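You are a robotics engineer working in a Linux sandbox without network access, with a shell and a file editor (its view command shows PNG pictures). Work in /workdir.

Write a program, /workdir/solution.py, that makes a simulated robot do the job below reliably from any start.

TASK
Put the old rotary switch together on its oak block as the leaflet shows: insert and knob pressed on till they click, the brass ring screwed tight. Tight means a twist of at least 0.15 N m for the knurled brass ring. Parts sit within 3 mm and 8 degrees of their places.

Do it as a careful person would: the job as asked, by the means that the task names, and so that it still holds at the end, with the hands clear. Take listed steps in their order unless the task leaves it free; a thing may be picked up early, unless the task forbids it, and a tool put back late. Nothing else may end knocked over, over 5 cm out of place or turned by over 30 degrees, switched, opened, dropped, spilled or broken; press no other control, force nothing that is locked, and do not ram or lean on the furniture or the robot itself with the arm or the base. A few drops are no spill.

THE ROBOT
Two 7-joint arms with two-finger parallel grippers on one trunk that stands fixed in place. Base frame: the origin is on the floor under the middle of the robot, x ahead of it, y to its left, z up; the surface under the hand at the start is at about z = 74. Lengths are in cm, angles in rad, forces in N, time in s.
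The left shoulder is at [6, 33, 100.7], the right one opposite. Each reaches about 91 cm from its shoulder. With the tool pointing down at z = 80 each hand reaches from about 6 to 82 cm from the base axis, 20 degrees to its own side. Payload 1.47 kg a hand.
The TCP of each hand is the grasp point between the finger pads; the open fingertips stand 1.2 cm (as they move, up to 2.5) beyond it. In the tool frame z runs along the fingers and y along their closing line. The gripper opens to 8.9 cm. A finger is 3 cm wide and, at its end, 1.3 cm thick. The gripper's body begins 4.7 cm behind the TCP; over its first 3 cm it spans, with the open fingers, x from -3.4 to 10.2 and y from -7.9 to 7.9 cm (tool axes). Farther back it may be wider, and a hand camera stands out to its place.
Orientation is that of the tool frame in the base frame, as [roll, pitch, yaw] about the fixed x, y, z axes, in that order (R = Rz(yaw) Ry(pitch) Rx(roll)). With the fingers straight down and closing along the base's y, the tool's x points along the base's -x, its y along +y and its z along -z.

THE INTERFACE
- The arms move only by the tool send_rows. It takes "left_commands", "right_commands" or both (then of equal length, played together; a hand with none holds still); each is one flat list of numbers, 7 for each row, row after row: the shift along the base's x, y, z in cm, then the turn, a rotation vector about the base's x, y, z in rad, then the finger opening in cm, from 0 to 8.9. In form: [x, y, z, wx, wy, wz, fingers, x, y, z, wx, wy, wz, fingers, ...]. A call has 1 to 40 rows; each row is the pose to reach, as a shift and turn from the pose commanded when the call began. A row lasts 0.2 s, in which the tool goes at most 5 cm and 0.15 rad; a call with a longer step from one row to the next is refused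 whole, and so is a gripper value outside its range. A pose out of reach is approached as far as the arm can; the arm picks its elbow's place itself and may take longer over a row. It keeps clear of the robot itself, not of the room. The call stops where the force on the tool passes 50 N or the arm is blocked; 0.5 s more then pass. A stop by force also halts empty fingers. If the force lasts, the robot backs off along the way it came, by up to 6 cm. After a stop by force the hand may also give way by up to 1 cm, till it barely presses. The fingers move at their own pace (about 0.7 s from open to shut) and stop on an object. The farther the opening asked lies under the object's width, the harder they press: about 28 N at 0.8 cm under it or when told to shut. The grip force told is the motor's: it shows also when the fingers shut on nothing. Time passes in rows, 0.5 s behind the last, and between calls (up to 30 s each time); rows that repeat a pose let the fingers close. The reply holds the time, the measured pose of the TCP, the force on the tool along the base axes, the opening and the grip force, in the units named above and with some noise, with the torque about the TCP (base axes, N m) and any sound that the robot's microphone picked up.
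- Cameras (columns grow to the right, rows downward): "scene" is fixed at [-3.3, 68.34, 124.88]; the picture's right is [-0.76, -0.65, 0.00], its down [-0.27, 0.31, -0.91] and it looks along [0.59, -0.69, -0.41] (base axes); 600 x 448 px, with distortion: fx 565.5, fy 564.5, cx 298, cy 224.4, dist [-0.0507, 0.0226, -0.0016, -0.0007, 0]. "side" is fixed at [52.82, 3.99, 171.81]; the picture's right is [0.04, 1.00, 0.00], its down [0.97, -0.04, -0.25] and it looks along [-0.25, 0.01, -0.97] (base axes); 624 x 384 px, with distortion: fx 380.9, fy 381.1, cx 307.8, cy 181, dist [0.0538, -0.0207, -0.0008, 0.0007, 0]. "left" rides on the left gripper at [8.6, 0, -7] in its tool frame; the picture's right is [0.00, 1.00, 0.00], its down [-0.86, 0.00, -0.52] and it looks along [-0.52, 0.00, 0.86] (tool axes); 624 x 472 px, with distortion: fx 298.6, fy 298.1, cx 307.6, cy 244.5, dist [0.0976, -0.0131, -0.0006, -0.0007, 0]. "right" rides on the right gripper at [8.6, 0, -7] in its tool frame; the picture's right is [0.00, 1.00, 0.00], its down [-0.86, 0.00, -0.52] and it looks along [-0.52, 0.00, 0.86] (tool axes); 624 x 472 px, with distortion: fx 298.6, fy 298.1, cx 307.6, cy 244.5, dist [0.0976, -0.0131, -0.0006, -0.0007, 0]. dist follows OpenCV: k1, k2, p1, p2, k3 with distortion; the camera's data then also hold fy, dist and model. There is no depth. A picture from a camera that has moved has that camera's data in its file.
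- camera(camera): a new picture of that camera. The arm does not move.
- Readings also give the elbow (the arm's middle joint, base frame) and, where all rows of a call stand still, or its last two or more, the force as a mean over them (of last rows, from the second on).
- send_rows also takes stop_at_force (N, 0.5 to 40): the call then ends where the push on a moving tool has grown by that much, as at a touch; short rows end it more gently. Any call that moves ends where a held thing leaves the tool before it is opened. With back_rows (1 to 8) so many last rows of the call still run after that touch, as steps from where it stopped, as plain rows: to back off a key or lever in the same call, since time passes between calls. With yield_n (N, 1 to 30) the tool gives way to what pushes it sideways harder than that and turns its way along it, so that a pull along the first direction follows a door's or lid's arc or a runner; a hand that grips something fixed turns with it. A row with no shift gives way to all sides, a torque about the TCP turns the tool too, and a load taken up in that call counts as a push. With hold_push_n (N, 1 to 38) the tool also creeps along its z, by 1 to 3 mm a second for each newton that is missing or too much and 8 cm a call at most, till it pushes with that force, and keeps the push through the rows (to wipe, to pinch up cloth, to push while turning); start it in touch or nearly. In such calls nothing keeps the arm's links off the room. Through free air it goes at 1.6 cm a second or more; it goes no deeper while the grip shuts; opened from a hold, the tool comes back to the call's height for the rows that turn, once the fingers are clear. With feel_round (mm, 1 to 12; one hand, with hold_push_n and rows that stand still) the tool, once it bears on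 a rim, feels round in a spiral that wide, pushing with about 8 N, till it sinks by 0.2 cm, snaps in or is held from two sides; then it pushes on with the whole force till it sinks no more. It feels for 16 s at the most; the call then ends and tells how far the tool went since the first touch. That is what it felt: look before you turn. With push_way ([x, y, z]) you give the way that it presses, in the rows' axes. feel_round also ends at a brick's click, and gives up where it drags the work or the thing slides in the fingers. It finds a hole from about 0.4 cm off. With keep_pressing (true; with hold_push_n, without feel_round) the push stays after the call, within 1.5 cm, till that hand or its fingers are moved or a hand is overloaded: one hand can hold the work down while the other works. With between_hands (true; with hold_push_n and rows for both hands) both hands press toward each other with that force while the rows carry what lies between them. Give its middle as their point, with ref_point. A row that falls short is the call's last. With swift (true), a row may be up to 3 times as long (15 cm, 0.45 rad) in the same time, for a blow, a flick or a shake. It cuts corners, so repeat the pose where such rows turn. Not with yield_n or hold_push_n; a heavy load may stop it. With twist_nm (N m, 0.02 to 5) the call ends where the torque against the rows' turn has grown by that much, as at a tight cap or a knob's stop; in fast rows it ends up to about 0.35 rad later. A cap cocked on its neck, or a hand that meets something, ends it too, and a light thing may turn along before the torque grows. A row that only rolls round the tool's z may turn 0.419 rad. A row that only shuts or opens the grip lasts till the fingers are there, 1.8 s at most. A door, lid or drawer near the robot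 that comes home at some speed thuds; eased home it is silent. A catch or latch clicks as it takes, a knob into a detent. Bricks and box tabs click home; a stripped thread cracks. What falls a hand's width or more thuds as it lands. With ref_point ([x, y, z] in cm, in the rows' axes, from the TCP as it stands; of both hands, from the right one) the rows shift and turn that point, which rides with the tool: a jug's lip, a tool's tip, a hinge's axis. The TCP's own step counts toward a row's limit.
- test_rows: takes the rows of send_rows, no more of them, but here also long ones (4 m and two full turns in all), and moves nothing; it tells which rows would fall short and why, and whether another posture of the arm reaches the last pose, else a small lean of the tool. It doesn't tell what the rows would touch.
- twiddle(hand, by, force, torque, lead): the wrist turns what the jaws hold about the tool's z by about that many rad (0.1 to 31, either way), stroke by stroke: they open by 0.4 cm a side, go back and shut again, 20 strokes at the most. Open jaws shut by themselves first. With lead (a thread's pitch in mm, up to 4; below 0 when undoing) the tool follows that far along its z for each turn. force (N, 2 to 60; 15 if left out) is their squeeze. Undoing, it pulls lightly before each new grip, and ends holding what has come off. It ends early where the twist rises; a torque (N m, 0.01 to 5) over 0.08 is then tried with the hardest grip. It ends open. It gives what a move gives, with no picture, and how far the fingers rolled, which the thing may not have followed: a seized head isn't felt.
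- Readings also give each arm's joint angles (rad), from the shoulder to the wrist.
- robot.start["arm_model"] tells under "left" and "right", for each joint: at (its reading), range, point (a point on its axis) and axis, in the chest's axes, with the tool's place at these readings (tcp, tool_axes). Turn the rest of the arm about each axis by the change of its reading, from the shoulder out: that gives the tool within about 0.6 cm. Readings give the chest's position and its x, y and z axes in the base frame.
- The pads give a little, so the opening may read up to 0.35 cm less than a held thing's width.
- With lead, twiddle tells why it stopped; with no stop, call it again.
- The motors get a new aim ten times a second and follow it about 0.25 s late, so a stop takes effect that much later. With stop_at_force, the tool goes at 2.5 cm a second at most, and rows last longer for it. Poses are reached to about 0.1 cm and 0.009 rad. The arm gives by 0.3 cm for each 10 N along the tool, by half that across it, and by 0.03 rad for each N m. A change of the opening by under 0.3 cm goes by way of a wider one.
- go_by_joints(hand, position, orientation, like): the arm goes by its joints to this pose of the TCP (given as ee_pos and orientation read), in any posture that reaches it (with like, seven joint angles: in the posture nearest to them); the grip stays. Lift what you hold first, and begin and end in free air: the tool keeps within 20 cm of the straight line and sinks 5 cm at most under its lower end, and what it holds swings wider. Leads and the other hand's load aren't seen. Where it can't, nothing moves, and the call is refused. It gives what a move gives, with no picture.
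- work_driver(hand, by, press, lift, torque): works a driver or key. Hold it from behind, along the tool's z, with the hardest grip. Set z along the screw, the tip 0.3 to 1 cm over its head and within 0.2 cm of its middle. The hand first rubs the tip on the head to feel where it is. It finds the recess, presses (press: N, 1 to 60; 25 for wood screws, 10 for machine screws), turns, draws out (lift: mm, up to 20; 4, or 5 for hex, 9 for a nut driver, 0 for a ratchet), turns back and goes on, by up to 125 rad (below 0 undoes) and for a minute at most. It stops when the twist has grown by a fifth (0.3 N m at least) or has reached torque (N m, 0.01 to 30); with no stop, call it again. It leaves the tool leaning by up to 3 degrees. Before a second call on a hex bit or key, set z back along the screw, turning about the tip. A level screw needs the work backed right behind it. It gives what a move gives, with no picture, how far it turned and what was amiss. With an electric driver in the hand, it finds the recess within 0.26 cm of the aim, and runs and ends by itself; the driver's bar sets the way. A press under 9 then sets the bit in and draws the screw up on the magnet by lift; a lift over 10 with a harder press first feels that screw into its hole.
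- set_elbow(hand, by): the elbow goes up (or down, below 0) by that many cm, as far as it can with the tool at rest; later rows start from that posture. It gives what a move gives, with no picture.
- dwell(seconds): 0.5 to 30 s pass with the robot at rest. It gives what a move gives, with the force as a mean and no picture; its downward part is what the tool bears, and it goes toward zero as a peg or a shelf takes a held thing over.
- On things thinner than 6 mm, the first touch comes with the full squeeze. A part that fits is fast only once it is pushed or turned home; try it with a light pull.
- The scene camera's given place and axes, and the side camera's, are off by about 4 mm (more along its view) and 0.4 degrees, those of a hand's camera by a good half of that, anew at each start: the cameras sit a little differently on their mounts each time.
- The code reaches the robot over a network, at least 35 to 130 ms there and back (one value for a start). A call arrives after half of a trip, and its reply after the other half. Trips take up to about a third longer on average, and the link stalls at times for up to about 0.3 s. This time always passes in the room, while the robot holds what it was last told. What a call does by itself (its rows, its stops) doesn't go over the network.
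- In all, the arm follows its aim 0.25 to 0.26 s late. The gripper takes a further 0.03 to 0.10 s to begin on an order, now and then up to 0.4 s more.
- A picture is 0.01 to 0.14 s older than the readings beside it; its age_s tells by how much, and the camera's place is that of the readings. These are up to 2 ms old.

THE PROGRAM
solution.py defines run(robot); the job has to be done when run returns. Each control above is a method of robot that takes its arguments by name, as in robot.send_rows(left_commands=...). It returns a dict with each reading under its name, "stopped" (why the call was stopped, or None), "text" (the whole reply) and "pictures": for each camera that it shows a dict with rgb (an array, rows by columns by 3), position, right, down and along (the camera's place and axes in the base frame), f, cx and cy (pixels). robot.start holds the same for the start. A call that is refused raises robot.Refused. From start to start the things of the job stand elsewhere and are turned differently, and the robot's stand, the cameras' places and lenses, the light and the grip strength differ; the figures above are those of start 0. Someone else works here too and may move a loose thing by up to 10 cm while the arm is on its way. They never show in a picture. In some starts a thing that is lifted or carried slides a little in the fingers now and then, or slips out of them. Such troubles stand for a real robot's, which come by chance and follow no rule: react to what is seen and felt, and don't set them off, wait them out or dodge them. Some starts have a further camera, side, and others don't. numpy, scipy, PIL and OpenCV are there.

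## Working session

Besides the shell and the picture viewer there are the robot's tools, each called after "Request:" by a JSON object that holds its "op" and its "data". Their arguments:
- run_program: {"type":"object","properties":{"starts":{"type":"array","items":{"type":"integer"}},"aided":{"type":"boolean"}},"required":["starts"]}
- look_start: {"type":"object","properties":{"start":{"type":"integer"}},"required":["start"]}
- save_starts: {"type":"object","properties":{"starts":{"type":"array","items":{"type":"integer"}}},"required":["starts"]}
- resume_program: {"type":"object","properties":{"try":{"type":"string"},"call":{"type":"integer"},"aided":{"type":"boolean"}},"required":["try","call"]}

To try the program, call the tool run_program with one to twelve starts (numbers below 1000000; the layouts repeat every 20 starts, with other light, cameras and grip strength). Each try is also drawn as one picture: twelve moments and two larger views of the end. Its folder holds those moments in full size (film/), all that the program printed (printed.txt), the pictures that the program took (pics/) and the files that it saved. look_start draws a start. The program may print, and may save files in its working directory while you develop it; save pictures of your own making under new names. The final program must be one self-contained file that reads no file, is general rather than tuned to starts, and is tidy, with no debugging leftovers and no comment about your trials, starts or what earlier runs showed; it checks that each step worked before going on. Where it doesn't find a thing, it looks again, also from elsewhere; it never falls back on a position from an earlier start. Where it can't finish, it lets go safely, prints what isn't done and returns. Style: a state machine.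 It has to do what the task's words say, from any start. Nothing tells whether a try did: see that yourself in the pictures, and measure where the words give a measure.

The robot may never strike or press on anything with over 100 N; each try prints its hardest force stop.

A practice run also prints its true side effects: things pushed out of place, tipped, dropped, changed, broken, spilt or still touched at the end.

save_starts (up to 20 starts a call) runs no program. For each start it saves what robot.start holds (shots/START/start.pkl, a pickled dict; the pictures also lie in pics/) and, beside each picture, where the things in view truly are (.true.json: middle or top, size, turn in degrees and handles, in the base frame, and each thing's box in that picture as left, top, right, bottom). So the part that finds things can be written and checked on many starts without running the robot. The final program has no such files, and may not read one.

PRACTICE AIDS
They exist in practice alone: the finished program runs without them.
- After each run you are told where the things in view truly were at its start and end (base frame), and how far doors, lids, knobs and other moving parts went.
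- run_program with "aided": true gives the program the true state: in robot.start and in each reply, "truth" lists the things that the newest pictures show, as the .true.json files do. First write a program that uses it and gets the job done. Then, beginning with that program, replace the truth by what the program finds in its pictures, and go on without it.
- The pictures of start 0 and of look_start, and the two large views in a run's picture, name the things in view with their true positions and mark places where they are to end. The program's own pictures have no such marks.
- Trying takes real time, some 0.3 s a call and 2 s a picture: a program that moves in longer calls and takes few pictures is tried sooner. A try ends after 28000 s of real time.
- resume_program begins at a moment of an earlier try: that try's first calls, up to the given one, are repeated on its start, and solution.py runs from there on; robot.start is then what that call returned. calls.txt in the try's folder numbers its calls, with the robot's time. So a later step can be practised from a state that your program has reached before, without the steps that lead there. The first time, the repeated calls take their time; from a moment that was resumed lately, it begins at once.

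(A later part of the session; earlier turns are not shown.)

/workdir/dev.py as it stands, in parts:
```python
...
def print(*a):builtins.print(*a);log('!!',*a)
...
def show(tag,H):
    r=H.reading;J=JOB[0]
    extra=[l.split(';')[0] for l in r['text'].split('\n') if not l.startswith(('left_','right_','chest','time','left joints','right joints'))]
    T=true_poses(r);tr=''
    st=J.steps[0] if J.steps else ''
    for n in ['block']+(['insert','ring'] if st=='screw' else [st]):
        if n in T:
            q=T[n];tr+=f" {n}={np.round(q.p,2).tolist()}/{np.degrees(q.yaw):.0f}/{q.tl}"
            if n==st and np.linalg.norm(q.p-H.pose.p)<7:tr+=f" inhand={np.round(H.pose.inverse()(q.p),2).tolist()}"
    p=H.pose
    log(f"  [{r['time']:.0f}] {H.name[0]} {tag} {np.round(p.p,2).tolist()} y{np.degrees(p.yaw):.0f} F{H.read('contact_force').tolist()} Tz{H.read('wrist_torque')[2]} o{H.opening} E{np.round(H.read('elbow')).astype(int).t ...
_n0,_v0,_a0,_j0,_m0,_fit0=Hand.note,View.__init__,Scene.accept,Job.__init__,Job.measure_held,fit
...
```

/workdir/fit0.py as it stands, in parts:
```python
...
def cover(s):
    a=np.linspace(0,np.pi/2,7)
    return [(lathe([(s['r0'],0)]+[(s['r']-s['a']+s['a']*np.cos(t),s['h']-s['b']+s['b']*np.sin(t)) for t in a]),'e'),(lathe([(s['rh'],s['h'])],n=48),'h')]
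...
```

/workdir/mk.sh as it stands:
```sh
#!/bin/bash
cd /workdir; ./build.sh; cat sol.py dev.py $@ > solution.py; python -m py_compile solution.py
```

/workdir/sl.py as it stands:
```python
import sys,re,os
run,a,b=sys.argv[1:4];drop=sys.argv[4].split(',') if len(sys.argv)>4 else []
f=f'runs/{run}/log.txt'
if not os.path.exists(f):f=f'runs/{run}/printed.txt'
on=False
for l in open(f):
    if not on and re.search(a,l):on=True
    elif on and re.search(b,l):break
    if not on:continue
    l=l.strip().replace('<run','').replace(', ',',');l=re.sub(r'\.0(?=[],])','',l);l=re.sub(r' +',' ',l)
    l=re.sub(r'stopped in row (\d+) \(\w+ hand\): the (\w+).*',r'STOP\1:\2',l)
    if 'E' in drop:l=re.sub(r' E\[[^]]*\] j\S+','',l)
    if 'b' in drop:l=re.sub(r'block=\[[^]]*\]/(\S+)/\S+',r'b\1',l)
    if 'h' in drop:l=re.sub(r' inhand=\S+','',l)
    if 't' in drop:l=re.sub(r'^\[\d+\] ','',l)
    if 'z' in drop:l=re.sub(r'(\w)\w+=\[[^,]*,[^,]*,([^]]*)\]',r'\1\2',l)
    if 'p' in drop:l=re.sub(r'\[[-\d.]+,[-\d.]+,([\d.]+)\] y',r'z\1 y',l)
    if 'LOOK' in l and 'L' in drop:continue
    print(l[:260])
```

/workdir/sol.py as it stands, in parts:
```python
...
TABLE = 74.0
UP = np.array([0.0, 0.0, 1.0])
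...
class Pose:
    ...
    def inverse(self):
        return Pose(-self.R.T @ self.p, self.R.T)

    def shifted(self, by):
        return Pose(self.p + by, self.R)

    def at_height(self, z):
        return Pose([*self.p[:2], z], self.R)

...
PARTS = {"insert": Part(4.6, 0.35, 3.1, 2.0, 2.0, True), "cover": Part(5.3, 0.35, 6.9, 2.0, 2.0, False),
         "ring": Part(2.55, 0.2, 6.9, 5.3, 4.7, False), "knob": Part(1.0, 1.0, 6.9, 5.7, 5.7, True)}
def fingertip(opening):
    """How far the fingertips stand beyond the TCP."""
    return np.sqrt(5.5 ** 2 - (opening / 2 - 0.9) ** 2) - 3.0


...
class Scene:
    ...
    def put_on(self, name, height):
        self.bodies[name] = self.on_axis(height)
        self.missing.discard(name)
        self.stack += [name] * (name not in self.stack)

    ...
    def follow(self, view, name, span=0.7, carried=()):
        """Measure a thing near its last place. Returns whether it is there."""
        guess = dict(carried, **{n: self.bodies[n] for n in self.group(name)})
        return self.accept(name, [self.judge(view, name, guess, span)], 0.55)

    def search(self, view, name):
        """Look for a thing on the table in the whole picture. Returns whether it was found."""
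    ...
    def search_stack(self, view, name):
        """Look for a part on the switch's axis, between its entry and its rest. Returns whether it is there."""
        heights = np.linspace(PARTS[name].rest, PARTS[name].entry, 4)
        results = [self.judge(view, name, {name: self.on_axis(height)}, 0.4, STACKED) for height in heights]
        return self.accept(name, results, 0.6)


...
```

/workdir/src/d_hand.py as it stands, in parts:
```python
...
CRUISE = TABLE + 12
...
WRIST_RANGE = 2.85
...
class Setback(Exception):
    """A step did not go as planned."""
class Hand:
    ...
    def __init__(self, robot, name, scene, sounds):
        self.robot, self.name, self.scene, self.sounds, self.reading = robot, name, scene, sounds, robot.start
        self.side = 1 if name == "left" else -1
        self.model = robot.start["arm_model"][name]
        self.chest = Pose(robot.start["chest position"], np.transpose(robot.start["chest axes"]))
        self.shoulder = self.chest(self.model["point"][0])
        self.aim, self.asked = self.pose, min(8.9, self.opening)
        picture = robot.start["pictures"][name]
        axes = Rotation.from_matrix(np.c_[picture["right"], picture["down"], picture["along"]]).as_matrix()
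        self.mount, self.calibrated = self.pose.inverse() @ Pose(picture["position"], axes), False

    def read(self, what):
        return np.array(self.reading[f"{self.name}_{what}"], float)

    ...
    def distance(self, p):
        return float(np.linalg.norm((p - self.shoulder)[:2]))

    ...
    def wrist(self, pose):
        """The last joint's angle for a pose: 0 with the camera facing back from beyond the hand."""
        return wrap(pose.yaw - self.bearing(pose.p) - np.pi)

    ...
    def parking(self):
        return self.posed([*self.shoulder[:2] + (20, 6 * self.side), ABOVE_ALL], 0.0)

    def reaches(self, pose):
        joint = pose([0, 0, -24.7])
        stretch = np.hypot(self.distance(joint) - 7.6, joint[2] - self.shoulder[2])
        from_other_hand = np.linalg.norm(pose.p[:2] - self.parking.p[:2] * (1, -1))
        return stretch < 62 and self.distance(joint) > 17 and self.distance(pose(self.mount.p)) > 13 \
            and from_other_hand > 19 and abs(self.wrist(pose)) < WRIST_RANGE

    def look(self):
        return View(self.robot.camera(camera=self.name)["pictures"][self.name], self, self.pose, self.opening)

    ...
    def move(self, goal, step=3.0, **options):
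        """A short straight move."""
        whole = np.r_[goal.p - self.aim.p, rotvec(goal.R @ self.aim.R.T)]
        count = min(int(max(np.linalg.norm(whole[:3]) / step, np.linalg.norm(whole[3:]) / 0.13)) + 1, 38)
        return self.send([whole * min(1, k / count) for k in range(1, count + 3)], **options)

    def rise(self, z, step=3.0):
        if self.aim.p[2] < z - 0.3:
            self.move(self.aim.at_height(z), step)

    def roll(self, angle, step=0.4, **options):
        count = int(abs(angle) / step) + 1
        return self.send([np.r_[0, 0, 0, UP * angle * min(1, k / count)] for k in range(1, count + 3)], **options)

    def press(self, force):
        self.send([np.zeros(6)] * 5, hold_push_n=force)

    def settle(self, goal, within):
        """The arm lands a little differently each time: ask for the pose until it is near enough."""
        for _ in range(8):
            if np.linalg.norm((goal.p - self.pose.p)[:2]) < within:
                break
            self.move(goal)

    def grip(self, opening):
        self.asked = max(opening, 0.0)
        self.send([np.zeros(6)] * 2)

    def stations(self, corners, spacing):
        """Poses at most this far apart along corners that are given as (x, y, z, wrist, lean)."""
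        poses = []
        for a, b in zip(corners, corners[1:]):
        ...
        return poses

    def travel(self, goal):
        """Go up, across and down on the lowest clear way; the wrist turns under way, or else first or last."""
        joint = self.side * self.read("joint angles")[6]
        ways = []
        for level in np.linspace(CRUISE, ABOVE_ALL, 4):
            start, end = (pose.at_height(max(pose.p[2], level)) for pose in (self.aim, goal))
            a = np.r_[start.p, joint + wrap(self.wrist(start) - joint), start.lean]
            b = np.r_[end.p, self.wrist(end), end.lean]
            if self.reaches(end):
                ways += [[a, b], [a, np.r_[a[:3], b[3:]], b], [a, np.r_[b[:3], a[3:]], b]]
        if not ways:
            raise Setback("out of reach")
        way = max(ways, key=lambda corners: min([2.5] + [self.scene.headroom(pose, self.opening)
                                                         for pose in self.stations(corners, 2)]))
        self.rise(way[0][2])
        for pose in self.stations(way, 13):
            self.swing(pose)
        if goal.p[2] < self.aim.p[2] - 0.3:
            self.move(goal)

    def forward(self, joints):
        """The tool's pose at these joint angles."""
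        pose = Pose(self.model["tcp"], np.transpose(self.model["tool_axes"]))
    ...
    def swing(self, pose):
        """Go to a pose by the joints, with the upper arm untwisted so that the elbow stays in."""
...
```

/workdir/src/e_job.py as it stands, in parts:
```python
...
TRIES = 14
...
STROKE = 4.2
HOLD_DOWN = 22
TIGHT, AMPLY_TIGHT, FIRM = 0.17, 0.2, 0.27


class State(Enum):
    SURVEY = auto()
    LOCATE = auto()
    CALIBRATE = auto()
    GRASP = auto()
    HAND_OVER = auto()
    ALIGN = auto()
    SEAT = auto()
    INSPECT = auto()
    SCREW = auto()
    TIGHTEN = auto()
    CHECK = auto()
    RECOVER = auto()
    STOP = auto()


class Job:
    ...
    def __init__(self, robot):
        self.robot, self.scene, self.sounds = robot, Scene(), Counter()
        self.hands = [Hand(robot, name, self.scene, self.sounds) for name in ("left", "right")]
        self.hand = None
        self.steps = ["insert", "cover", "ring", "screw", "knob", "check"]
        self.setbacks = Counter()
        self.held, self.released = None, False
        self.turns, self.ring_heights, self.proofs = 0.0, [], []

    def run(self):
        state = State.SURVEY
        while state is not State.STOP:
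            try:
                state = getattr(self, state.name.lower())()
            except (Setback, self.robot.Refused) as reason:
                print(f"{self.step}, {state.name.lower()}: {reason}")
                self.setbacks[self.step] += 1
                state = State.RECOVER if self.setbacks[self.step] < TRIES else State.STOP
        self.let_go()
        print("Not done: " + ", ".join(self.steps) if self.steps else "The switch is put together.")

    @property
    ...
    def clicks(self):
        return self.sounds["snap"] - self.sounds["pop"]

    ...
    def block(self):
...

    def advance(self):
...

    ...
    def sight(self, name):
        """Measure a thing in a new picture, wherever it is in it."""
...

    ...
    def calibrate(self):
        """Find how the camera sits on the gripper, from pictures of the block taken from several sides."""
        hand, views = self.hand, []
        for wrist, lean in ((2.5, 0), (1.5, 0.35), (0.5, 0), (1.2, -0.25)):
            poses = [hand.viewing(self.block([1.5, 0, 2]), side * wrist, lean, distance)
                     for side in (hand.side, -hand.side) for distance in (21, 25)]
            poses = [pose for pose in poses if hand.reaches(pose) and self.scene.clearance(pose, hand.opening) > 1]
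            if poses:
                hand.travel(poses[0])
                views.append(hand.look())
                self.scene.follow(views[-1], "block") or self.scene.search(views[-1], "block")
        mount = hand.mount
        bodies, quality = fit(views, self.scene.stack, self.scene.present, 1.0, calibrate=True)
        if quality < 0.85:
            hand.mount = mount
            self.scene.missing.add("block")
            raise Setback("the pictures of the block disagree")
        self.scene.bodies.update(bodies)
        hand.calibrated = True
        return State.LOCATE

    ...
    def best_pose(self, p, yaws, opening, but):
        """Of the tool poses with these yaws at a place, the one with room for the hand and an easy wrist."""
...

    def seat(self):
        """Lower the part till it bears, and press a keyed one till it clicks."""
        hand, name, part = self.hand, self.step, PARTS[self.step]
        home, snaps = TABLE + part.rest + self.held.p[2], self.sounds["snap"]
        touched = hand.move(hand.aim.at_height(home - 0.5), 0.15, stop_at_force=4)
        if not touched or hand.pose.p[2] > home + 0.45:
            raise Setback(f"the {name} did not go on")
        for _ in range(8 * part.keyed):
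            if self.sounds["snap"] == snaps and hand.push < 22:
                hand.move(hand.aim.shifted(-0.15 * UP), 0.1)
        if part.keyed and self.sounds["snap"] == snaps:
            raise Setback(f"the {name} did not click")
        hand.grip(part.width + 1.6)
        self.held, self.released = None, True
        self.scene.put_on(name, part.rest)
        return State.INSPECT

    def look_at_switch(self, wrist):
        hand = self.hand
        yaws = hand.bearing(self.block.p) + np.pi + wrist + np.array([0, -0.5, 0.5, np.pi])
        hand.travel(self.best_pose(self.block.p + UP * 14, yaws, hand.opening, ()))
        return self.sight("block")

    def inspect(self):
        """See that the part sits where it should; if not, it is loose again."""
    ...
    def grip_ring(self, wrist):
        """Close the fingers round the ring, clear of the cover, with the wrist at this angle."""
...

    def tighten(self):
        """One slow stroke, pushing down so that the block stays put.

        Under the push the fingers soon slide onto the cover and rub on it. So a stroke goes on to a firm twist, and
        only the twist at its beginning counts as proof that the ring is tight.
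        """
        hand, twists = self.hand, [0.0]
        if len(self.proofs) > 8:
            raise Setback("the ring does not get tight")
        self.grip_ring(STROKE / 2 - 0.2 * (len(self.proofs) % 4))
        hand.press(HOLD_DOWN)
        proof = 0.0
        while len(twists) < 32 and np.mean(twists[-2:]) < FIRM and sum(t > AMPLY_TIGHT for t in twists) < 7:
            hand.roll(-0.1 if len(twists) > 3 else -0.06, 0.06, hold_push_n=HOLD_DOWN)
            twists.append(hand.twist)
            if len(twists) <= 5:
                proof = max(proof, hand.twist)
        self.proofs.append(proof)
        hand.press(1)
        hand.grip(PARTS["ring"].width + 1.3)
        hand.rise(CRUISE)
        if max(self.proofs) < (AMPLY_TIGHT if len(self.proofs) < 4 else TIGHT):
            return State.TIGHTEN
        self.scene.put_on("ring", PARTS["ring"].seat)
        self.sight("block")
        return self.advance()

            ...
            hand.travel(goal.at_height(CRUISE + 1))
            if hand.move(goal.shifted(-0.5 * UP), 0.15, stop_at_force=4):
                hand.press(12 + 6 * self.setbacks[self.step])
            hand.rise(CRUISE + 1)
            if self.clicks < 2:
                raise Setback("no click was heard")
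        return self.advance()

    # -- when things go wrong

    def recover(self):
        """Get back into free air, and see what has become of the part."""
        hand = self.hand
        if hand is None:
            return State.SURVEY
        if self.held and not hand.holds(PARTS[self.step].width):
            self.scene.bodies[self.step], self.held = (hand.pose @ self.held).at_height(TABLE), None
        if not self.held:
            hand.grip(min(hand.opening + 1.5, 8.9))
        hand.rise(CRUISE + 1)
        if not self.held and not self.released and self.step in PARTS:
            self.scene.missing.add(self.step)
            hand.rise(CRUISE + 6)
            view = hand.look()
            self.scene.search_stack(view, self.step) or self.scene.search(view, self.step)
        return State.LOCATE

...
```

```bash
cd /workdir && python - <<'EOF'
import re
p='src/d_hand.py';s=open(p).read()
s=s.replace('''        self.mount, self.calibrated = self.pose.inverse() @ Pose(picture["position"], axes), False
''','''        self.mount, self.calibrated = self.pose.inverse() @ Pose(picture["position"], axes), False
        self.refused = []
''')
s=s.replace('''        joint = pose([0, 0, -24.7])
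        stretch = np.hypot(self.distance(joint) - 7.6, joint[2] - self.shoulder[2])
        from_other_hand = np.linalg.norm(pose.p[:2] - self.parking.p[:2] * (1, -1))
        return stretch < 62 and self.distance(joint) > 17 and self.distance(pose(self.mount.p)) > 13 \\
            and from_other_hand > 19 and abs(self.wrist(pose)) < WRIST_RANGE
''','''        """Whether the arm can take this pose, clear of itself and of the other hand where that one parks."""
        joint, camera = pose([0, 0, -24.7]), pose(self.mount.p)
        stretch = np.hypot(self.distance(joint) - 7.6, joint[2] - self.shoulder[2])
        other = self.parking.p[:2] * (1, -1)
        return (stretch < 62 and self.distance(joint) > 17 and self.distance(camera) > 13
                and min(np.linalg.norm(point[:2] - other) for point in (pose.p, joint)) > 19
                and abs(self.wrist(pose)) < WRIST_RANGE
                and all(np.linalg.norm((camera - bad(self.mount.p))[:2]) > 3 for bad in self.refused))
''')
s=s.replace('''        for pose in self.stations(way, 13):
            self.swing(pose)
''','''        try:
            for pose in self.stations(way, 13):
                self.swing(pose)
        except self.robot.Refused:
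            self.refused = self.refused[-3:] + [goal]
            raise
''')
open(p,'w').write(s)

p='src/e_job.py';s=open(p).read()
s=s.replace('''HOLD_DOWN = 22
TIGHT, AMPLY_TIGHT, FIRM = 0.17, 0.2, 0.27
''','''TIGHT, FIRM = 0.17, 0.28
''')
s=s.replace('''    TIGHTEN = auto()
''','''    TIGHTEN = auto()
    PROVE = auto()
''')
s=s.replace('''        self.turns, self.ring_heights, self.proofs = 0.0, [], []
''','''        self.turns, self.ring_heights, self.proofs = 0.0, [], []
        self.doubts = []
''')
s=s.replace('''        print("Not done: " + ", ".join(self.steps) if self.steps else "The switch is put together.")
''','''        left = self.doubts + self.steps
        print("Not done: " + ", ".join(left) if left else "The switch is put together.")
''')
a=s.index('    def seat(self):');b=s.index('    def look_at_switch')
s=s[:a]+'''    def seat(self):
        """Lower the part till it bears, nudging it past lead-ins, and press a keyed one till it clicks."""
        hand, name, part = self.hand, self.step, PARTS[self.step]
        home, snaps = hand.aim.at_height(TABLE + part.rest + self.held.p[2]), self.sounds["snap"]
        for _ in range(3):
            touched = hand.move(home.shifted(-0.5 * UP), 0.15, stop_at_force=4)
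            if not touched or hand.pose.p[2] < home.p[2] + 0.4:
                break
            hand.move(hand.aim.shifted(-0.4 * UP), 0.07)
            if hand.push > 4:
                break
        if hand.pose.p[2] > home.p[2] + 0.4 or not touched:
            raise Setback(f"the {name} did not go on")
        for _ in range(8 * part.keyed):
            if self.sounds["snap"] == snaps and hand.push < 15:
                hand.move(hand.aim.shifted(-0.15 * UP), 0.1)
        if part.keyed and self.sounds["snap"] == snaps:
            raise Setback(f"the {name} did not click")
        hand.grip(part.width + 1.6)
        self.held, self.released = None, True
        self.scene.put_on(name, part.rest)
        return State.INSPECT

'''+s[b:]
a=s.index('    def tighten(self):');b=s.index('    # -- when things go wrong')
s=s[:a]+'''    def release_ring(self):
        self.hand.press(1)
        self.hand.grip(PARTS["ring"].width + 1.3)
        self.hand.rise(CRUISE)

    def tighten(self):
        """One slow stroke up to a firm twist, pushing down hard so that the block stays put."""
        hand, twists, push = self.hand, [0.0], 22
        self.grip_ring(STROKE / 2)
        hand.press(push)
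        while len(twists) < 32 and np.mean(twists[-2:]) < FIRM and sum(twist > TIGHT for twist in twists) < 5:
            hand.roll(-0.1, 0.06, hold_push_n=push)
            twists.append(hand.twist)
        self.release_ring()
        self.scene.put_on("ring", PARTS["ring"].seat)
        return State.PROVE if len(twists) < 32 else State.TIGHTEN

    def prove(self):
        """Under a hard push the fingers slide onto the cover and rub on it. So measure the twist under a light one."""
        hand, twists, push = self.hand, [0.0, 0.0], 10
        clear = TABLE + PARTS["ring"].seat + fingertip(PARTS["ring"].width) + 0.1
        self.grip_ring(STROKE / 2 - 0.25 * (len(self.proofs) % 3))
        hand.press(push)
        while len(twists) < 14 and sorted(twists)[-2] < TIGHT:
            hand.roll(-0.04, hold_push_n=push)
            if hand.pose.p[2] < clear:
                break
            twists.append(hand.twist)
        self.release_ring()
        self.proofs.append(np.mean(sorted(twists)[-2:]))
        if max(self.proofs) < TIGHT:
            if len(self.proofs) < 6:
                return State.PROVE if len(self.proofs) % 2 else State.TIGHTEN
            self.doubts.append(f"the ring's twist (only {max(self.proofs):.2f} N m was felt)")
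        self.sight("block")
        return self.advance()

    # -- the clicks

    def press_on(self, height, opening):
        """Press the fingertips on the switch at this height over the table, across the knob's wing."""
        hand = self.hand
        hand.grip(opening)
        self.look_at_switch(1.5)
        place = self.block.p + UP * (height + fingertip(opening))
        goal = self.best_pose(place, self.block.yaw + np.array([0, np.pi]), opening, self.scene.stack)
        hand.travel(goal.at_height(CRUISE + 1))
        hand.settle(goal.at_height(CRUISE + 1), 0.12)
        if hand.move(goal.shifted(-0.7 * UP), 0.25, stop_at_force=4):
            hand.move(hand.aim.shifted(-0.3 * UP), 0.1)
        hand.move(hand.aim.shifted(UP), 0.3)
        hand.rise(CRUISE + 1)

    def check(self):
        """Work on the ring or the knob can spring the insert from its pins: press it home again by the cover."""
        self.press_on(PARTS["ring"].seat, PARTS["ring"].width + 1.1)
        if self.clicks < 2 and self.setbacks[self.step]:
            self.press_on(PARTS["knob"].seat + 2.5, 0)
        if self.clicks < 2:
            self.setbacks[self.step] += TRIES // 4
            raise Setback("a part was heard to come loose and has not clicked again")
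        return self.advance()

'''+s[b:]
s=s.replace('''        if not self.held and not self.released and self.step in PARTS:
            self.scene.missing.add(self.step)
            hand.rise(CRUISE + 6)
            view = hand.look()
            self.scene.search_stack(view, self.step) or self.scene.search(view, self.step)
''','''        last = self.scene.bodies.get(self.step)
        if last and not self.held and not self.released and np.linalg.norm((last.p - hand.aim.p)[:2]) < 10:
            self.scene.missing.add(self.step)
            hand.rise(CRUISE + 6)
            view = hand.look()
            if not self.scene.search_stack(view, self.step):
                self.scene.search(view, self.step)
''')
s=s.replace('''                self.scene.follow(views[-1], "block") or self.scene.search(views[-1], "block")
''','''                if not self.scene.follow(views[-1], "block"):
                    self.scene.search(views[-1], "block")
''')
open(p,'w').write(s)
s=open('dev.py').read()
s=s.replace("o{H.opening} E","o{H.opening} g{H.read('grip_force'):.0f} E")
open('dev.py','w').write(s)
EOF
./mk.sh; grep -n "move(self" -A6 src/d_hand.py
```

```text
110:    def move(self, goal, step=3.0, **options):
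111-        """A short straight move."""
112-        whole = np.r_[goal.p - self.aim.p, rotvec(goal.R @ self.aim.R.T)]
113-        count = min(int(max(np.linalg.norm(whole[:3]) / step, np.linalg.norm(whole[3:]) / 0.13)) + 1, 38)
114-        return self.send([whole * min(1, k / count) for k in range(1, count + 3)], **options)
115-
116-    def rise(self, z, step=3.0):
--
118:            self.move(self.aim.at_height(z), step)
119-
120-    def roll(self, angle, step=0.4, **options):
121-        count = int(abs(angle) / step) + 1
122-        return self.send([np.r_[0, 0, 0, UP * angle * min(1, k / count)] for k in range(1, count + 3)], **options)
123-
124-    def press(self, force):
```

Request:
{"op": "run_program", "data": {"starts": [2,4,5,6,7,8,10,11,12,13,14,15], "aided": true}}

```text
start 2: the program ran to its end; ended at 403 s after 248 calls; force stops 0; side effects: none; picture: runs/032_start2/film.png
truly, at the start (base frame, cm): oak switch block middle [51.5, 5.6, 75.5], turned 68.0 degrees; round switch cover middle [45.4, -19.7, 75.3], turned 96.0 degrees; porcelain switch insert middle [39.6, -7.5, 76.4], turned 20.0 degrees; knurled brass ring middle [50.5, 21.0, 74.4], turned -42.0 degrees; cream wing knob middle [37.7, 2.4, 75.2], turned -109.0 degrees; switch leaflet middle [77.4, -6.1, 87.3], turned -80.0 degrees
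truly, at the end (base frame, cm): oak switch block middle [53.2, 5.5, 75.5], turned 48.0 degrees; round switch cover middle [50.3, 2.3, 77.4], turned 87.0 degrees; porcelain switch insert middle [50.3, 2.3, 78.5], turned 48.0 degrees; knurled brass ring middle [50.3, 2.3, 79.2], turned 30.0 degrees; cream wing knob middle [50.3, 2.3, 81.0], turned 49.0 degrees; two-hole fuse cover middle [45.0, 46.0, 75.8], turned -8.0 degrees
insert, grasp: stopped in row 5 (left hand): the held thing left the tool; the commanded pose is now the measured one
screw, tighten: the ring is not between the fingers
screw, tighten: the ring is not between the fingers
The switch is put together.
sounds {'heard': 3, 'snap': 3, 'pop': 1} real 492 sim 403.1 pics 55

start 4: the program ran to its end; ended at 410 s after 265 calls; force stops 0; side effects: none; picture: runs/032_start4/film.png
truly, at the start (base frame, cm): oak switch block middle [53.2, -14.9, 75.5], turned -80.0 degrees; round switch cover middle [42.0, -36.2, 75.3], turned -94.0 degrees; porcelain switch insert middle [36.2, -7.8, 76.4], turned -18.0 degrees; knurled brass ring middle [36.3, 6.7, 74.4], turned 171.0 degrees; cream wing knob middle [41.4, -16.6, 75.2], turned 142.0 degrees; switch leaflet middle [72.8, -8.0, 87.3], turned -100.0 degrees
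truly, at the end (base frame, cm): oak switch block middle [53.0, -14.9, 75.5], turned -84.0 degrees; round switch cover middle [52.5, -10.7, 77.4], turned -133.0 degrees; porcelain switch insert middle [52.5, -10.6, 78.5], turned -84.0 degrees; knurled brass ring middle [52.5, -10.6, 79.2], turned 17.0 degrees; cream wing knob middle [52.5, -10.6, 81.0], turned -83.0 degrees; two-hole fuse cover middle [40.0, 41.0, 75.8], turned -8.0 degrees; porcelain fuse cap middle [54.0, 44.0, 75.6], turned 90.0 degrees; slate fuse board middle [44.0, 62.0, 77.1], turned -92.0 degrees
ring, grasp: stopped in row 5 (right hand): the held thing left the tool; the commanded pose is now the measured one
ring, align: stopped (right hand): the held thing left the tool; the commanded pose is now the measured one
The switch is put together.
sounds {'heard': 3, 'snap': 3, 'pop': 1} real 516 sim 410.4 pics 55

start 5: the program ran to its end; ended at 368 s after 231 calls; force stops 0; side effects: none; picture: runs/032_start5/film.png
truly, at the start (base frame, cm): oak switch block middle [31.6, -6.4, 75.5], turned -83.0 degrees; round switch cover middle [33.4, -22.8, 75.3], turned -30.0 degrees; porcelain switch insert middle [40.5, -0.9, 76.4], turned 131.0 degrees; knurled brass ring middle [49.9, -24.6, 74.4], turned -104.0 degrees; cream wing knob middle [39.9, -10.0, 75.2], turned -92.0 degrees; switch leaflet middle [64.1, 1.0, 87.3], turned -93.0 degrees
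truly, at the end (base frame, cm): oak switch block middle [30.9, -6.3, 75.5], turned -92.0 degrees; round switch cover middle [31.1, -2.0, 77.4], turned -86.0 degrees; porcelain switch insert middle [31.1, -2.0, 78.5], turned 89.0 degrees; knurled brass ring middle [31.1, -2.0, 79.2], turned -101.0 degrees; cream wing knob middle [31.1, -2.0, 81.0], turned -91.0 degrees; two-hole fuse cover middle [35.0, 46.0, 75.8], turned -8.0 degrees; porcelain fuse cap middle [49.0, 49.0, 75.6], turned 90.0 degrees; slate fuse board middle [39.0, 67.0, 77.1], turned -92.0 degrees
The switch is put together.
sounds {'heard': 2, 'snap': 2} real 462 sim 367.5 pics 47

start 6: the program ran to its end; ended at 402 s after 241 calls; force stops 0; side effects: none; picture: runs/032_start6/film.png
truly, at the start (base frame, cm): oak switch block middle [40.6, -6.4, 75.5], turned 101.0 degrees; round switch cover middle [44.7, -26.3, 75.3], turned -176.0 degrees; porcelain switch insert middle [52.1, 5.0, 76.4], turned 90.0 degrees; knurled brass ring middle [51.7, -17.2, 74.4], turned 51.0 degrees; cream wing knob middle [53.0, -24.1, 75.2], turned -178.0 degrees; switch leaflet middle [69.2, -21.2, 87.3], turned -83.0 degrees
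truly, at the end (base frame, cm): oak switch block middle [40.9, -5.8, 75.5], turned 96.0 degrees; round switch cover middle [41.3, -10.1, 77.4], turned 142.0 degrees; porcelain switch insert middle [41.3, -10.1, 78.5], turned 95.0 degrees; knurled brass ring middle [41.3, -10.1, 79.2], turned 161.0 degrees; cream wing knob middle [41.3, -10.1, 81.0], turned 95.0 degrees; two-hole fuse cover middle [40.0, 41.0, 75.8], turned -8.0 degrees
The switch is put together.
sounds {'heard': 2, 'snap': 2} real 499 sim 401.8 pics 47

start 7: the program ran to its end; ended at 412 s after 258 calls; force stops 0; side effects: none; picture: runs/032_start7/film.png
truly, at the start (base frame, cm): oak switch block middle [47.7, -9.1, 75.5], turned 65.0 degrees; round switch cover middle [46.6, -24.7, 75.3], turned -19.0 degrees; porcelain switch insert middle [41.4, 6.0, 76.4], turned -90.0 degrees; knurled brass ring middle [52.1, 4.0, 74.4], turned 2.0 degrees; cream wing knob middle [31.3, -1.5, 75.2], turned -6.0 degrees; switch leaflet middle [73.2, 5.9, 87.3], turned -94.0 degrees; two-hole fuse cover middle [40.0, 46.0, 75.8], turned -8.0 degrees
truly, at the end (base frame, cm): oak switch block middle [48.1, -8.4, 75.5], turned 57.0 degrees; round switch cover middle [45.8, -12.0, 77.4], turned -98.0 degrees; porcelain switch insert middle [45.8, -12.1, 78.5], turned -123.0 degrees; knurled brass ring middle [45.8, -12.1, 79.2], turned -40.0 degrees; cream wing knob middle [45.8, -12.1, 81.0], turned 57.0 degrees; two-hole fuse cover middle [40.0, 46.0, 75.8], turned -8.0 degrees
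insert, seat: the insert did not go on
insert, seat: the insert did not go on
The switch is put together.
sounds {'heard': 2, 'snap': 2} real 542 sim 412.4 pics 53

start 8: the program ran to its end; ended at 381 s after 243 calls; force stops 0; side effects: none; picture: runs/032_start8/film.png
truly, at the start (base frame, cm): oak switch block middle [38.9, -19.6, 75.5], turned 52.0 degrees; round switch cover middle [46.6, 1.2, 75.3], turned 136.0 degrees; porcelain switch insert middle [38.3, 13.8, 76.4], turned -161.0 degrees; knurled brass ring middle [57.4, 21.6, 74.4], turned -32.0 degrees; cream wing knob middle [38.7, 0.2, 75.2], turned -114.0 degrees; switch leaflet middle [72.6, 8.3, 87.3], turned -87.0 degrees
truly, at the end (base frame, cm): oak switch block middle [37.9, -25.8, 75.5], turned -93.0 degrees; round switch cover middle [38.2, -21.4, 77.4], turned -175.0 degrees; porcelain switch insert middle [38.2, -21.5, 78.5], turned -93.0 degrees; knurled brass ring middle [38.2, -21.5, 79.2], turned 148.0 degrees; cream wing knob middle [38.2, -21.5, 81.0], turned -93.0 degrees; two-hole fuse cover middle [40.0, 61.0, 75.8], turned -8.0 degrees
screw, tighten: the ring is not between the fingers
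The switch is put together.
sounds {'heard': 2, 'snap': 2} real 477 sim 380.6 pics 50

start 10: the program ran to its end; ended at 462 s after 307 calls; force stops 0; side effects: none; picture: runs/032_start10/film.png
truly, at the start (base frame, cm): oak switch block middle [35.2, -3.7, 75.5], turned 163.0 degrees; round switch cover middle [28.5, -18.2, 75.3], turned 52.0 degrees; porcelain switch insert middle [52.9, 12.6, 76.4], turned 77.0 degrees; knurled brass ring middle [44.9, -18.7, 74.4], turned 39.0 degrees; cream wing knob middle [52.2, -18.3, 75.2], turned 146.0 degrees; switch leaflet middle [71.0, -4.8, 87.3], turned -86.0 degrees
truly, at the end (base frame, cm): oak switch block middle [34.9, -2.3, 75.5], turned 148.0 degrees; round switch cover middle [38.5, -4.5, 77.4], turned -33.0 degrees; porcelain switch insert middle [38.5, -4.5, 78.5], turned -32.0 degrees; knurled brass ring middle [38.5, -4.5, 79.2], turned 4.0 degrees; cream wing knob middle [36.0, -16.0, 75.2], turned -85.0 degrees; two-hole fuse cover middle [40.0, 51.0, 75.8], turned -8.0 degrees; porcelain fuse cap middle [54.0, 54.0, 75.6], turned 90.0 degrees
knob, seat: the knob did not go on
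knob, seat: the knob did not go on
knob, seat: the knob did not go on
knob, seat: the knob did not go on
knob, seat: the knob did not go on
knob, seat: the knob did not go on
knob, seat: the knob did not go on
knob, seat: the knob did not go on
Not done: knob, check
sounds {'heard': 1, 'snap': 1} real 605 sim 461.7 pics 61

start 11: the program ran to its end; ended at 369 s after 232 calls; force stops 0; side effects: none; picture: runs/032_start11/film.png
truly, at the start (base frame, cm): oak switch block middle [39.4, -37.8, 75.5], turned -130.0 degrees; round switch cover middle [53.1, -19.1, 75.3], turned -27.0 degrees; porcelain switch insert middle [41.6, -15.6, 76.4], turned -44.0 degrees; knurled brass ring middle [47.9, -7.2, 74.4], turned 8.0 degrees; cream wing knob middle [66.2, -32.2, 75.2], turned 37.0 degrees; switch leaflet middle [73.1, -3.1, 87.3], turned -98.0 degrees
truly, at the end (base frame, cm): oak switch block middle [39.5, -37.3, 75.5], turned -135.0 degrees; round switch cover middle [42.5, -34.2, 77.4], turned 5.0 degrees; porcelain switch insert middle [42.6, -34.2, 78.5], turned 43.0 degrees; knurled brass ring middle [42.6, -34.2, 79.2], turned -69.0 degrees; cream wing knob middle [42.6, -34.2, 81.0], turned 45.0 degrees; two-hole fuse cover middle [40.0, 41.0, 75.8], turned -8.0 degrees; porcelain fuse cap middle [54.0, 44.0, 75.6], turned 90.0 degrees; slate fuse board middle [44.0, 62.0, 77.1], turned -92.0 degrees
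The switch is put together.
sounds {'heard': 4, 'snap': 3, 'pop': 1} real 471 sim 368.6 pics 47

start 12: the program ran to its end; ended at 814 s after 487 calls; force stops 0; side effects: none; picture: runs/032_start12/film.png
truly, at the start (base frame, cm): oak switch block middle [41.3, -16.4, 75.5], turned 61.0 degrees; round switch cover middle [48.2, -33.2, 75.3], turned 60.0 degrees; porcelain switch insert middle [55.4, -13.4, 76.4], turned 7.0 degrees; knurled brass ring middle [58.0, -4.3, 74.4], turned -102.0 degrees; cream wing knob middle [52.2, -5.6, 75.2], turned 131.0 degrees; switch leaflet middle [75.0, -6.9, 87.3], turned -92.0 degrees
truly, at the end (base frame, cm): oak switch block middle [41.3, -16.4, 75.5], turned 61.0 degrees; round switch cover middle [48.2, -33.2, 75.3], turned 60.0 degrees; porcelain switch insert middle [38.2, -19.1, 79.2], turned -115.0 degrees; knurled brass ring middle [58.0, -4.3, 74.4], turned -102.0 degrees; cream wing knob middle [52.2, -5.6, 75.2], turned 131.0 degrees; two-hole fuse cover middle [45.0, 46.0, 75.8], turned -8.0 degrees; porcelain fuse cap middle [59.0, 49.0, 75.6], turned 90.0 degrees
insert, align: stopped in row 4 (right hand): the held thing left the tool; the commanded pose is now the measured one
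insert, locate: the insert is nowhere to be seen
insert, locate: the insert is nowhere to be seen
insert, locate: the insert is nowhere to be seen
Not done: insert, cover, ring, screw, knob, check
sounds {} real 768 sim 814.0 pics 113

start 13: the program ran to its end; ended at 374 s after 241 calls; force stops 0; side effects: none; picture: runs/032_start13/film.png
truly, at the start (base frame, cm): oak switch block middle [42.9, 10.8, 75.5], turned 121.0 degrees; round switch cover middle [34.2, -13.9, 75.3], turned -86.0 degrees; porcelain switch insert middle [56.1, 10.8, 76.4], turned -43.0 degrees; knurled brass ring middle [30.4, 11.0, 74.4], turned -23.0 degrees; cream wing knob middle [53.0, -13.3, 75.2], turned -33.0 degrees; switch leaflet middle [75.9, 9.1, 87.3], turned -76.0 degrees
truly, at the end (base frame, cm): oak switch block middle [43.0, 11.8, 75.5], turned 111.0 degrees; round switch cover middle [44.6, 7.8, 77.4], turned -154.0 degrees; porcelain switch insert middle [44.6, 7.8, 78.5], turned -70.0 degrees; knurled brass ring middle [44.6, 7.8, 79.2], turned -31.0 degrees; cream wing knob middle [44.6, 7.8, 81.0], turned 111.0 degrees; two-hole fuse cover middle [40.0, 56.0, 75.8], turned -8.0 degrees; porcelain fuse cap middle [54.0, 59.0, 75.6], turned 90.0 degrees
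insert, grasp: the insert is not between the fingers
The switch is put together.
sounds {'heard': 4, 'snap': 3, 'pop': 1} real 502 sim 373.8 pics 50

start 14: the program ran to its end; ended at 366 s after 234 calls; force stops 0; side effects: none; picture: runs/032_start14/film.png
truly, at the start (base frame, cm): oak switch block middle [34.7, -40.1, 75.5], turned 1.0 degrees; round switch cover middle [27.9, -28.7, 75.3], turned 146.0 degrees; porcelain switch insert middle [32.1, 10.1, 76.4], turned 77.0 degrees; knurled brass ring middle [37.3, -10.4, 74.4], turned 154.0 degrees; cream wing knob middle [40.1, -19.0, 75.2], turned 10.0 degrees; switch leaflet middle [63.5, -16.6, 87.3], turned -75.0 degrees
truly, at the end (base frame, cm): oak switch block middle [34.8, -40.6, 75.5], turned -8.0 degrees; round switch cover middle [30.5, -40.1, 77.4], turned 14.0 degrees; porcelain switch insert middle [30.5, -40.0, 78.5], turned -9.0 degrees; knurled brass ring middle [30.5, -40.0, 79.2], turned -70.0 degrees; cream wing knob middle [30.5, -40.0, 81.0], turned -9.0 degrees; two-hole fuse cover middle [35.0, 41.0, 75.8], turned -8.0 degrees; slate fuse board middle [39.0, 62.0, 77.1], turned -92.0 degrees
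The switch is put together.
sounds {'heard': 4, 'snap': 3, 'pop': 1} real 491 sim 366.4 pics 47

start 15: the program ran to its end; ended at 404 s after 261 calls; force stops 0; side effects: none; picture: runs/032_start15/film.png
truly, at the start (base frame, cm): oak switch block middle [43.5, 20.3, 75.5], turned -145.0 degrees; round switch cover middle [50.5, 0.1, 75.3], turned -108.0 degrees; porcelain switch insert middle [28.7, -0.9, 76.4], turned 119.0 degrees; knurled brass ring middle [26.1, 15.3, 74.4], turned -115.0 degrees; cream wing knob middle [35.4, -12.1, 75.2], turned -101.0 degrees; switch leaflet middle [70.0, 2.9, 87.3], turned -90.0 degrees; two-hole fuse cover middle [35.0, 56.0, 75.8], turned -8.0 degrees
truly, at the end (base frame, cm): oak switch block middle [44.0, 20.1, 75.5], turned -148.0 degrees; round switch cover middle [47.6, 22.5, 77.4], turned -166.0 degrees; porcelain switch insert middle [47.6, 22.4, 78.5], turned 33.0 degrees; knurled brass ring middle [47.6, 22.4, 79.2], turned -90.0 degrees; cream wing knob middle [35.4, -12.1, 75.2], turned -101.0 degrees; two-hole fuse cover middle [35.0, 56.0, 75.8], turned -8.0 degrees; porcelain fuse cap middle [49.0, 59.0, 75.6], turned 90.0 degrees
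cover, align: stopped (left hand): the held thing left the tool; the commanded pose is now the measured one
ring, align: stopped (left hand): the held thing left the tool; the commanded pose is now the measured one
ring, seat: the ring did not go on
ring, seat: the ring did not go on
screw, screw: the ring is not between the fingers
screw, screw: the ring is not between the fingers
screw, screw: the ring is not between the fingers
screw, screw: the ring is not between the fingers
screw, screw: the ring is not between the fingers
screw, screw: the ring is not between the fingers
screw, screw: the ring is not between the fingers
screw, screw: the ring is not between the fingers
Not done: screw, knob, check
sounds {'heard': 1, 'snap': 1} real 509 sim 403.9 pics 64
```

```bash
cd /workdir && for s in 032_start8 032_start2; do python sl.py $s '== TIGHTEN' '== LOCATE knob' E,L,t,b,z,p | sed -e 's/roll<tighten//; s/F\[[^,]*,[^,]*,/F/; s/ o[0-9.]* / /' | cut -c1-130 | awk '/^[lr]  z/{printf "%s,%s,%s,%s; ", $3,$5,$7,$9; next}{print}' | head -60; done
```

```text
== TIGHTEN screw clicks 1 turns 5.75
l roll<grip_ring z81.68 y-119 F0.3] Tz0.02 g0 b-91 i76/-91/0 r78.7/180/0
SEE follow block False [0.33]
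FIT grip_ring ring 0.49 <[37.83,-21.59,78.7] 38.2>
!! screw,tighten: the ring is not between the fingers
== RECOVER screw clicks 1 turns 5.75
l grip<recover z81.69 y-119 F0.3] Tz0.01 g0 b-91 i76/-91/0 r78.7/180/0
l move<rise z86.86 y-119 F-0.9] Tz-0.03 g0 b-91 i76/-91/0 r78.7/180/0
== LOCATE screw clicks 1 turns 5.75
== SCREW screw clicks 1 turns 5.75
== TIGHTEN screw clicks 1 turns 5.75
l grip<grip_ring z86.76 y-119 F0.5] Tz0.01 g0 b-91 i76/-91/0 r78.7/180/0
l swing<travel z86.02 y-119 F0] Tz0.04 g0 b-91 i76/-91/0 r78.7/180/0
SEE follow block False [0.34]
SEE search block True [0.88,0.33] <[37.78,-21.43,74] -90.7> e0/0
l move<grip_ring z81.66 y-119 F-0.1] Tz0.02 g0 b-91 i76/-91/0 r78.7/180/0
SEE follow block True [0.92] <[37.79,-21.39,74] -90.7> e-0/0
FIT grip_ring ring 0.92 <[37.81,-21.38,78.76] -91.7>
l move<grip_ring z81.67 y-119 F-0.3] Tz-0.04 g0 b-91 i76/-91/0 r78.7/180/0
l grip<grip_ring z81.68 y-119 F0] Tz0.0 g28 b-91 i76/-91/0 r78.7/-180/0
l press<tighten z81.23 y-119 F18.5] Tz-0.02 g28 b-91 i76/-91/0 r78.7/-180/0
y-125,Tz0.1,b-91,r78.7/177/0; y-131,Tz0.12,b-91,r78.7/172/0; y-136,Tz0.2,b-91,r78.7/166/0; y-142,Tz0.13,b-92,r78.7/163/0; y-148,Tz0.19,b-92,r78.7/162/0; y-154,Tz0.24,b-92,r78.7/160/0; y-159,Tz0.24,b-92,r78.7/155/0; y-165,Tz0.28,b-92,r78.7/149/0; l press<release_ring z81.23 y-165 F1.4] Tz-0.05 g28 b-93 i76/-93/0 r78.7/149/0
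l grip<release_ring z81.06 y-165 F-0.4] Tz-0.02 g0 b-92 i76/-93/0 r78.7/149/0
l move<rise z86.11 y-165 F0.3] Tz-0.03 g0 b-92 i76/-93/0 r78.7/149/0
== PROVE screw clicks 1 turns 5.75
l swing<travel z86 y-119 F-1.3] Tz0.03 g0 b-92 i76/-93/0 r78.7/149/0
SEE follow block True [0.89] <[38.19,-21.44,74] -92.4> e0/-0
l move<grip_ring z81.7 y-119 F0.4] Tz-0.01 g0 b-92 i76/-93/0 r78.7/149/0
SEE follow block True [0.92] <[38.19,-21.4,74] -92.4> e0/-0
FIT grip_ring ring 0.92 <[38.2,-21.38,78.74] -92.8>
l move<grip_ring z81.62 y-119 F-0.7] Tz0.03 g0 b-92 i76/-93/0 r78.7/149/0
l grip<grip_ring z81.63 y-119 F0.6] Tz0.0 g28 b-92 i76/-93/0 r78.7/149/0
l press<prove z81.63 y-119 F10.5] Tz0.01 g28 b-92 i76/-93/0 r78.7/149/0
l roll<prove z81.61 y-121 F9.9] Tz0.15 g28 b-93 i76/-93/0 r78.7/149/0
l roll<prove z81.57 y-123 F8.2] Tz0.16 g28 b-93 i76/-93/0 r78.7/149/0
l roll<prove z81.54 y-126 F10.1] Tz0.1 g28 b-93 i76/-93/0 r78.7/148/0
l roll<prove z81.5 y-128 F9.2] Tz0.06 g28 b-93 i76/-93/0 r78.7/148/0
l roll<prove z81.5 y-130 F9.3] Tz-0.01 g28 b-93 i76/-93/0 r78.7/148/0
l roll<prove z81.46 y-133 F9.7] Tz0.01 g28 b-93 i76/-93/0 r78.7/148/0
l roll<prove z81.4 y-135 F10] Tz-0.02 g28 b-93 i76/-93/0 r78.7/148/0
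l roll<prove z81.37 y-137 F10.4] Tz0.17 g28 b-93 i76/-93/0 r78.7/148/0
l roll<prove z81.33 y-139 F11.2] Tz0.22 g28 b-93 i76/-93/0 r78.7/148/0
l press<release_ring z81.35 y-139 F2.6] Tz-0.03 g28 b-93 i76/-94/0 r78.7/148/0
l grip<release_ring z81.28 y-139 F-0.6] Tz0.0 g0 b-93 i76/-93/0 r78.7/148/0
l move<rise z86 y-139 F0.4] Tz0.04 g0 b-93 i76/-93/0 r78.7/148/0
SEE follow block True [0.91] <[38.21,-21.28,74] -93.3> e0/-0
== TIGHTEN screw clicks 1 turns 5.71
l roll<grip_ring z81.38 y-95 F-0.1] Tz-0.01 g0 b56 i76/56/0 r78.7/76/0
SEE follow block False [0.46]
FIT grip_ring ring 0.96 <[50.3,2.52,78.75] 58.3>
!! screw,tighten: the ring is not between the fingers
== RECOVER screw clicks 1 turns 5.71
l grip<recover z81.39 y-95 F1] Tz-0.01 g0 b56 i76/56/0 r78.7/76/0
l move<rise z87.1 y-95 F-0.2] Tz0.0 g0 b56 i76/56/0 r78.7/76/0
== LOCATE screw clicks 1 turns 5.71
== SCREW screw clicks 1 turns 5.71
== TIGHTEN screw clicks 1 turns 5.71
l grip<grip_ring z87.09 y-95 F-0.4] Tz-0.02 g0 b56 i76/56/0 r78.7/76/0
l swing<travel z86.04 y-94 F-0.3] Tz0.02 g0 b56 i76/56/0 r78.7/76/0
SEE follow block True [0.56] <[50.33,2.66,74] 63.5> e0/8
l move<grip_ring z81.59 y-94 F0.3] Tz0.02 g0 b56 i76/56/0 r78.7/76/0
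SEE follow block False [0.43]
FIT grip_ring ring 0.98 <[50.31,2.64,78.87] 66.8>
!! screw,tighten: the ring is not between the fingers
== RECOVER screw clicks 1 turns 5.71
l grip<recover z81.61 y-94 F0.1] Tz0.01 g0 b56 i76/56/0 r78.7/76/0
l move<rise z87.05 y-94 F0.5] Tz0.0 g0 b56 i76/56/0 r78.7/76/0
== LOCATE screw clicks 1 turns 5.71
== SCREW screw clicks 1 turns 5.71
== TIGHTEN screw clicks 1 turns 5.71
l grip<grip_ring z87.04 y-94 F-1.2] Tz0.03 g0 b56 i76/56/0 r78.7/76/0
l swing<travel z86.06 y-94 F0.7] Tz0.02 g0 b56 i76/56/0 r78.7/76/0
SEE follow block False [0.54]
SEE search block True [0.92,0.46] <[50.33,2.57,74] 56.3> e0/0
l move<grip_ring z81.66 y-94 F0] Tz-0.03 g0 b56 i76/56/0 r78.7/76/0
SEE follow block True [0.87] <[50.3,2.52,74] 56.3> e0/0
FIT grip_ring ring 0.99 <[50.3,2.53,78.8] 62.4>
l move<grip_ring z81.67 y-94 F-0.6] Tz0.0 g0 b56 i76/56/0 r78.7/76/0
l grip<grip_ring z81.67 y-94 F0.5] Tz0.04 g24 b56 i76/56/0 r78.7/76/0
l press<tighten z81.22 y-94 F19.7] Tz0.07 g24 b56 i76/56/0 r78.7/74/0
y-100,Tz0.13,b56,r78.7/69/0; y-105,Tz0.15,b55,r78.7/63/0; y-111,Tz0.2,b55,r78.7/57/0; y-117,Tz0.22,b55,r78.7/52/0; y-122,Tz0.26,b53,r78.7/46/0; y-128,Tz0.2,b53,r78.7/41/0; y-134,Tz0.22,b52,r78.7/35/0; l press<release_ring z81.21 y-134 F1.5] Tz-0.01 g24 b52 i76/52/0 r78.7/34/0
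l grip<release_ring z81.14 y-134 F1.4] Tz-0.01 g0 b52 i76/53/0 r78.7/35/0
l move<rise z86 y-134 F0.4] Tz-0.02 g0 b52 i76/53/0 r78.7/35/0
== PROVE screw clicks 1 turns 5.71
l swing<travel z85.99 y-94 F-0.3] Tz-0.02 g0 b52 i76/53/0 r78.7/35/0
SEE follow block True [0.92] <[50.5,2.46,74] 52.8> e0/1
l move<grip_ring z81.63 y-94 F-0.2] Tz0.0 g0 b52 i76/53/0 r78.7/35/0
SEE follow block True [0.9] <[50.5,2.42,74] 52.7> e0/1
FIT grip_ring ring 0.98 <[50.51,2.45,78.77] 55.6>
l move<grip_ring z81.63 y-94 F0.7] Tz-0.01 g0 b52 i76/53/0 r78.7/35/0
l grip<grip_ring z81.64 y-94 F0.6] Tz0.01 g24 b52 i76/53/0 r78.7/35/0
l press<prove z81.64 y-94 F11] Tz0.03 g24 b53 i76/53/0 r78.7/35/0
l roll<prove z81.62 y-96 F9.8] Tz0.0 g24 b53 i76/53/0 r78.7/35/0
l roll<prove z81.59 y-99 F9] Tz0.09 g24 b53 i76/53/0 r78.7/35/0
l roll<prove z81.57 y-101 F9.3] Tz0.15 g24 b52 i76/52/0 r78.7/35/0
l roll<prove z81.55 y-103 F11] Tz0.15 g24 b51 i76/52/0 r78.7/34/0
l roll<prove z81.53 y-105 F10.2] Tz0.19 g24 b50 i76/50/0 r78.7/32/0
l roll<prove z81.49 y-108 F9.6] Tz0.2 g24 b49 i76/49/0 r78.7/31/0
l press<release_ring z81.48 y-108 F2.8] Tz0.0 g24 b48 i76/49/0 r78.7/31/0
l grip<release_ring z81.38 y-108 F0.6] Tz-0.02 g0 b48 i76/49/0 r78.7/31/0
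l move<rise z86.04 y-108 F-0.8] Tz-0.04 g0 b48 i76/49/0 r78.7/31/0
SEE follow block True [0.93] <[50.5,2.47,74] 48.6> e0/1
```

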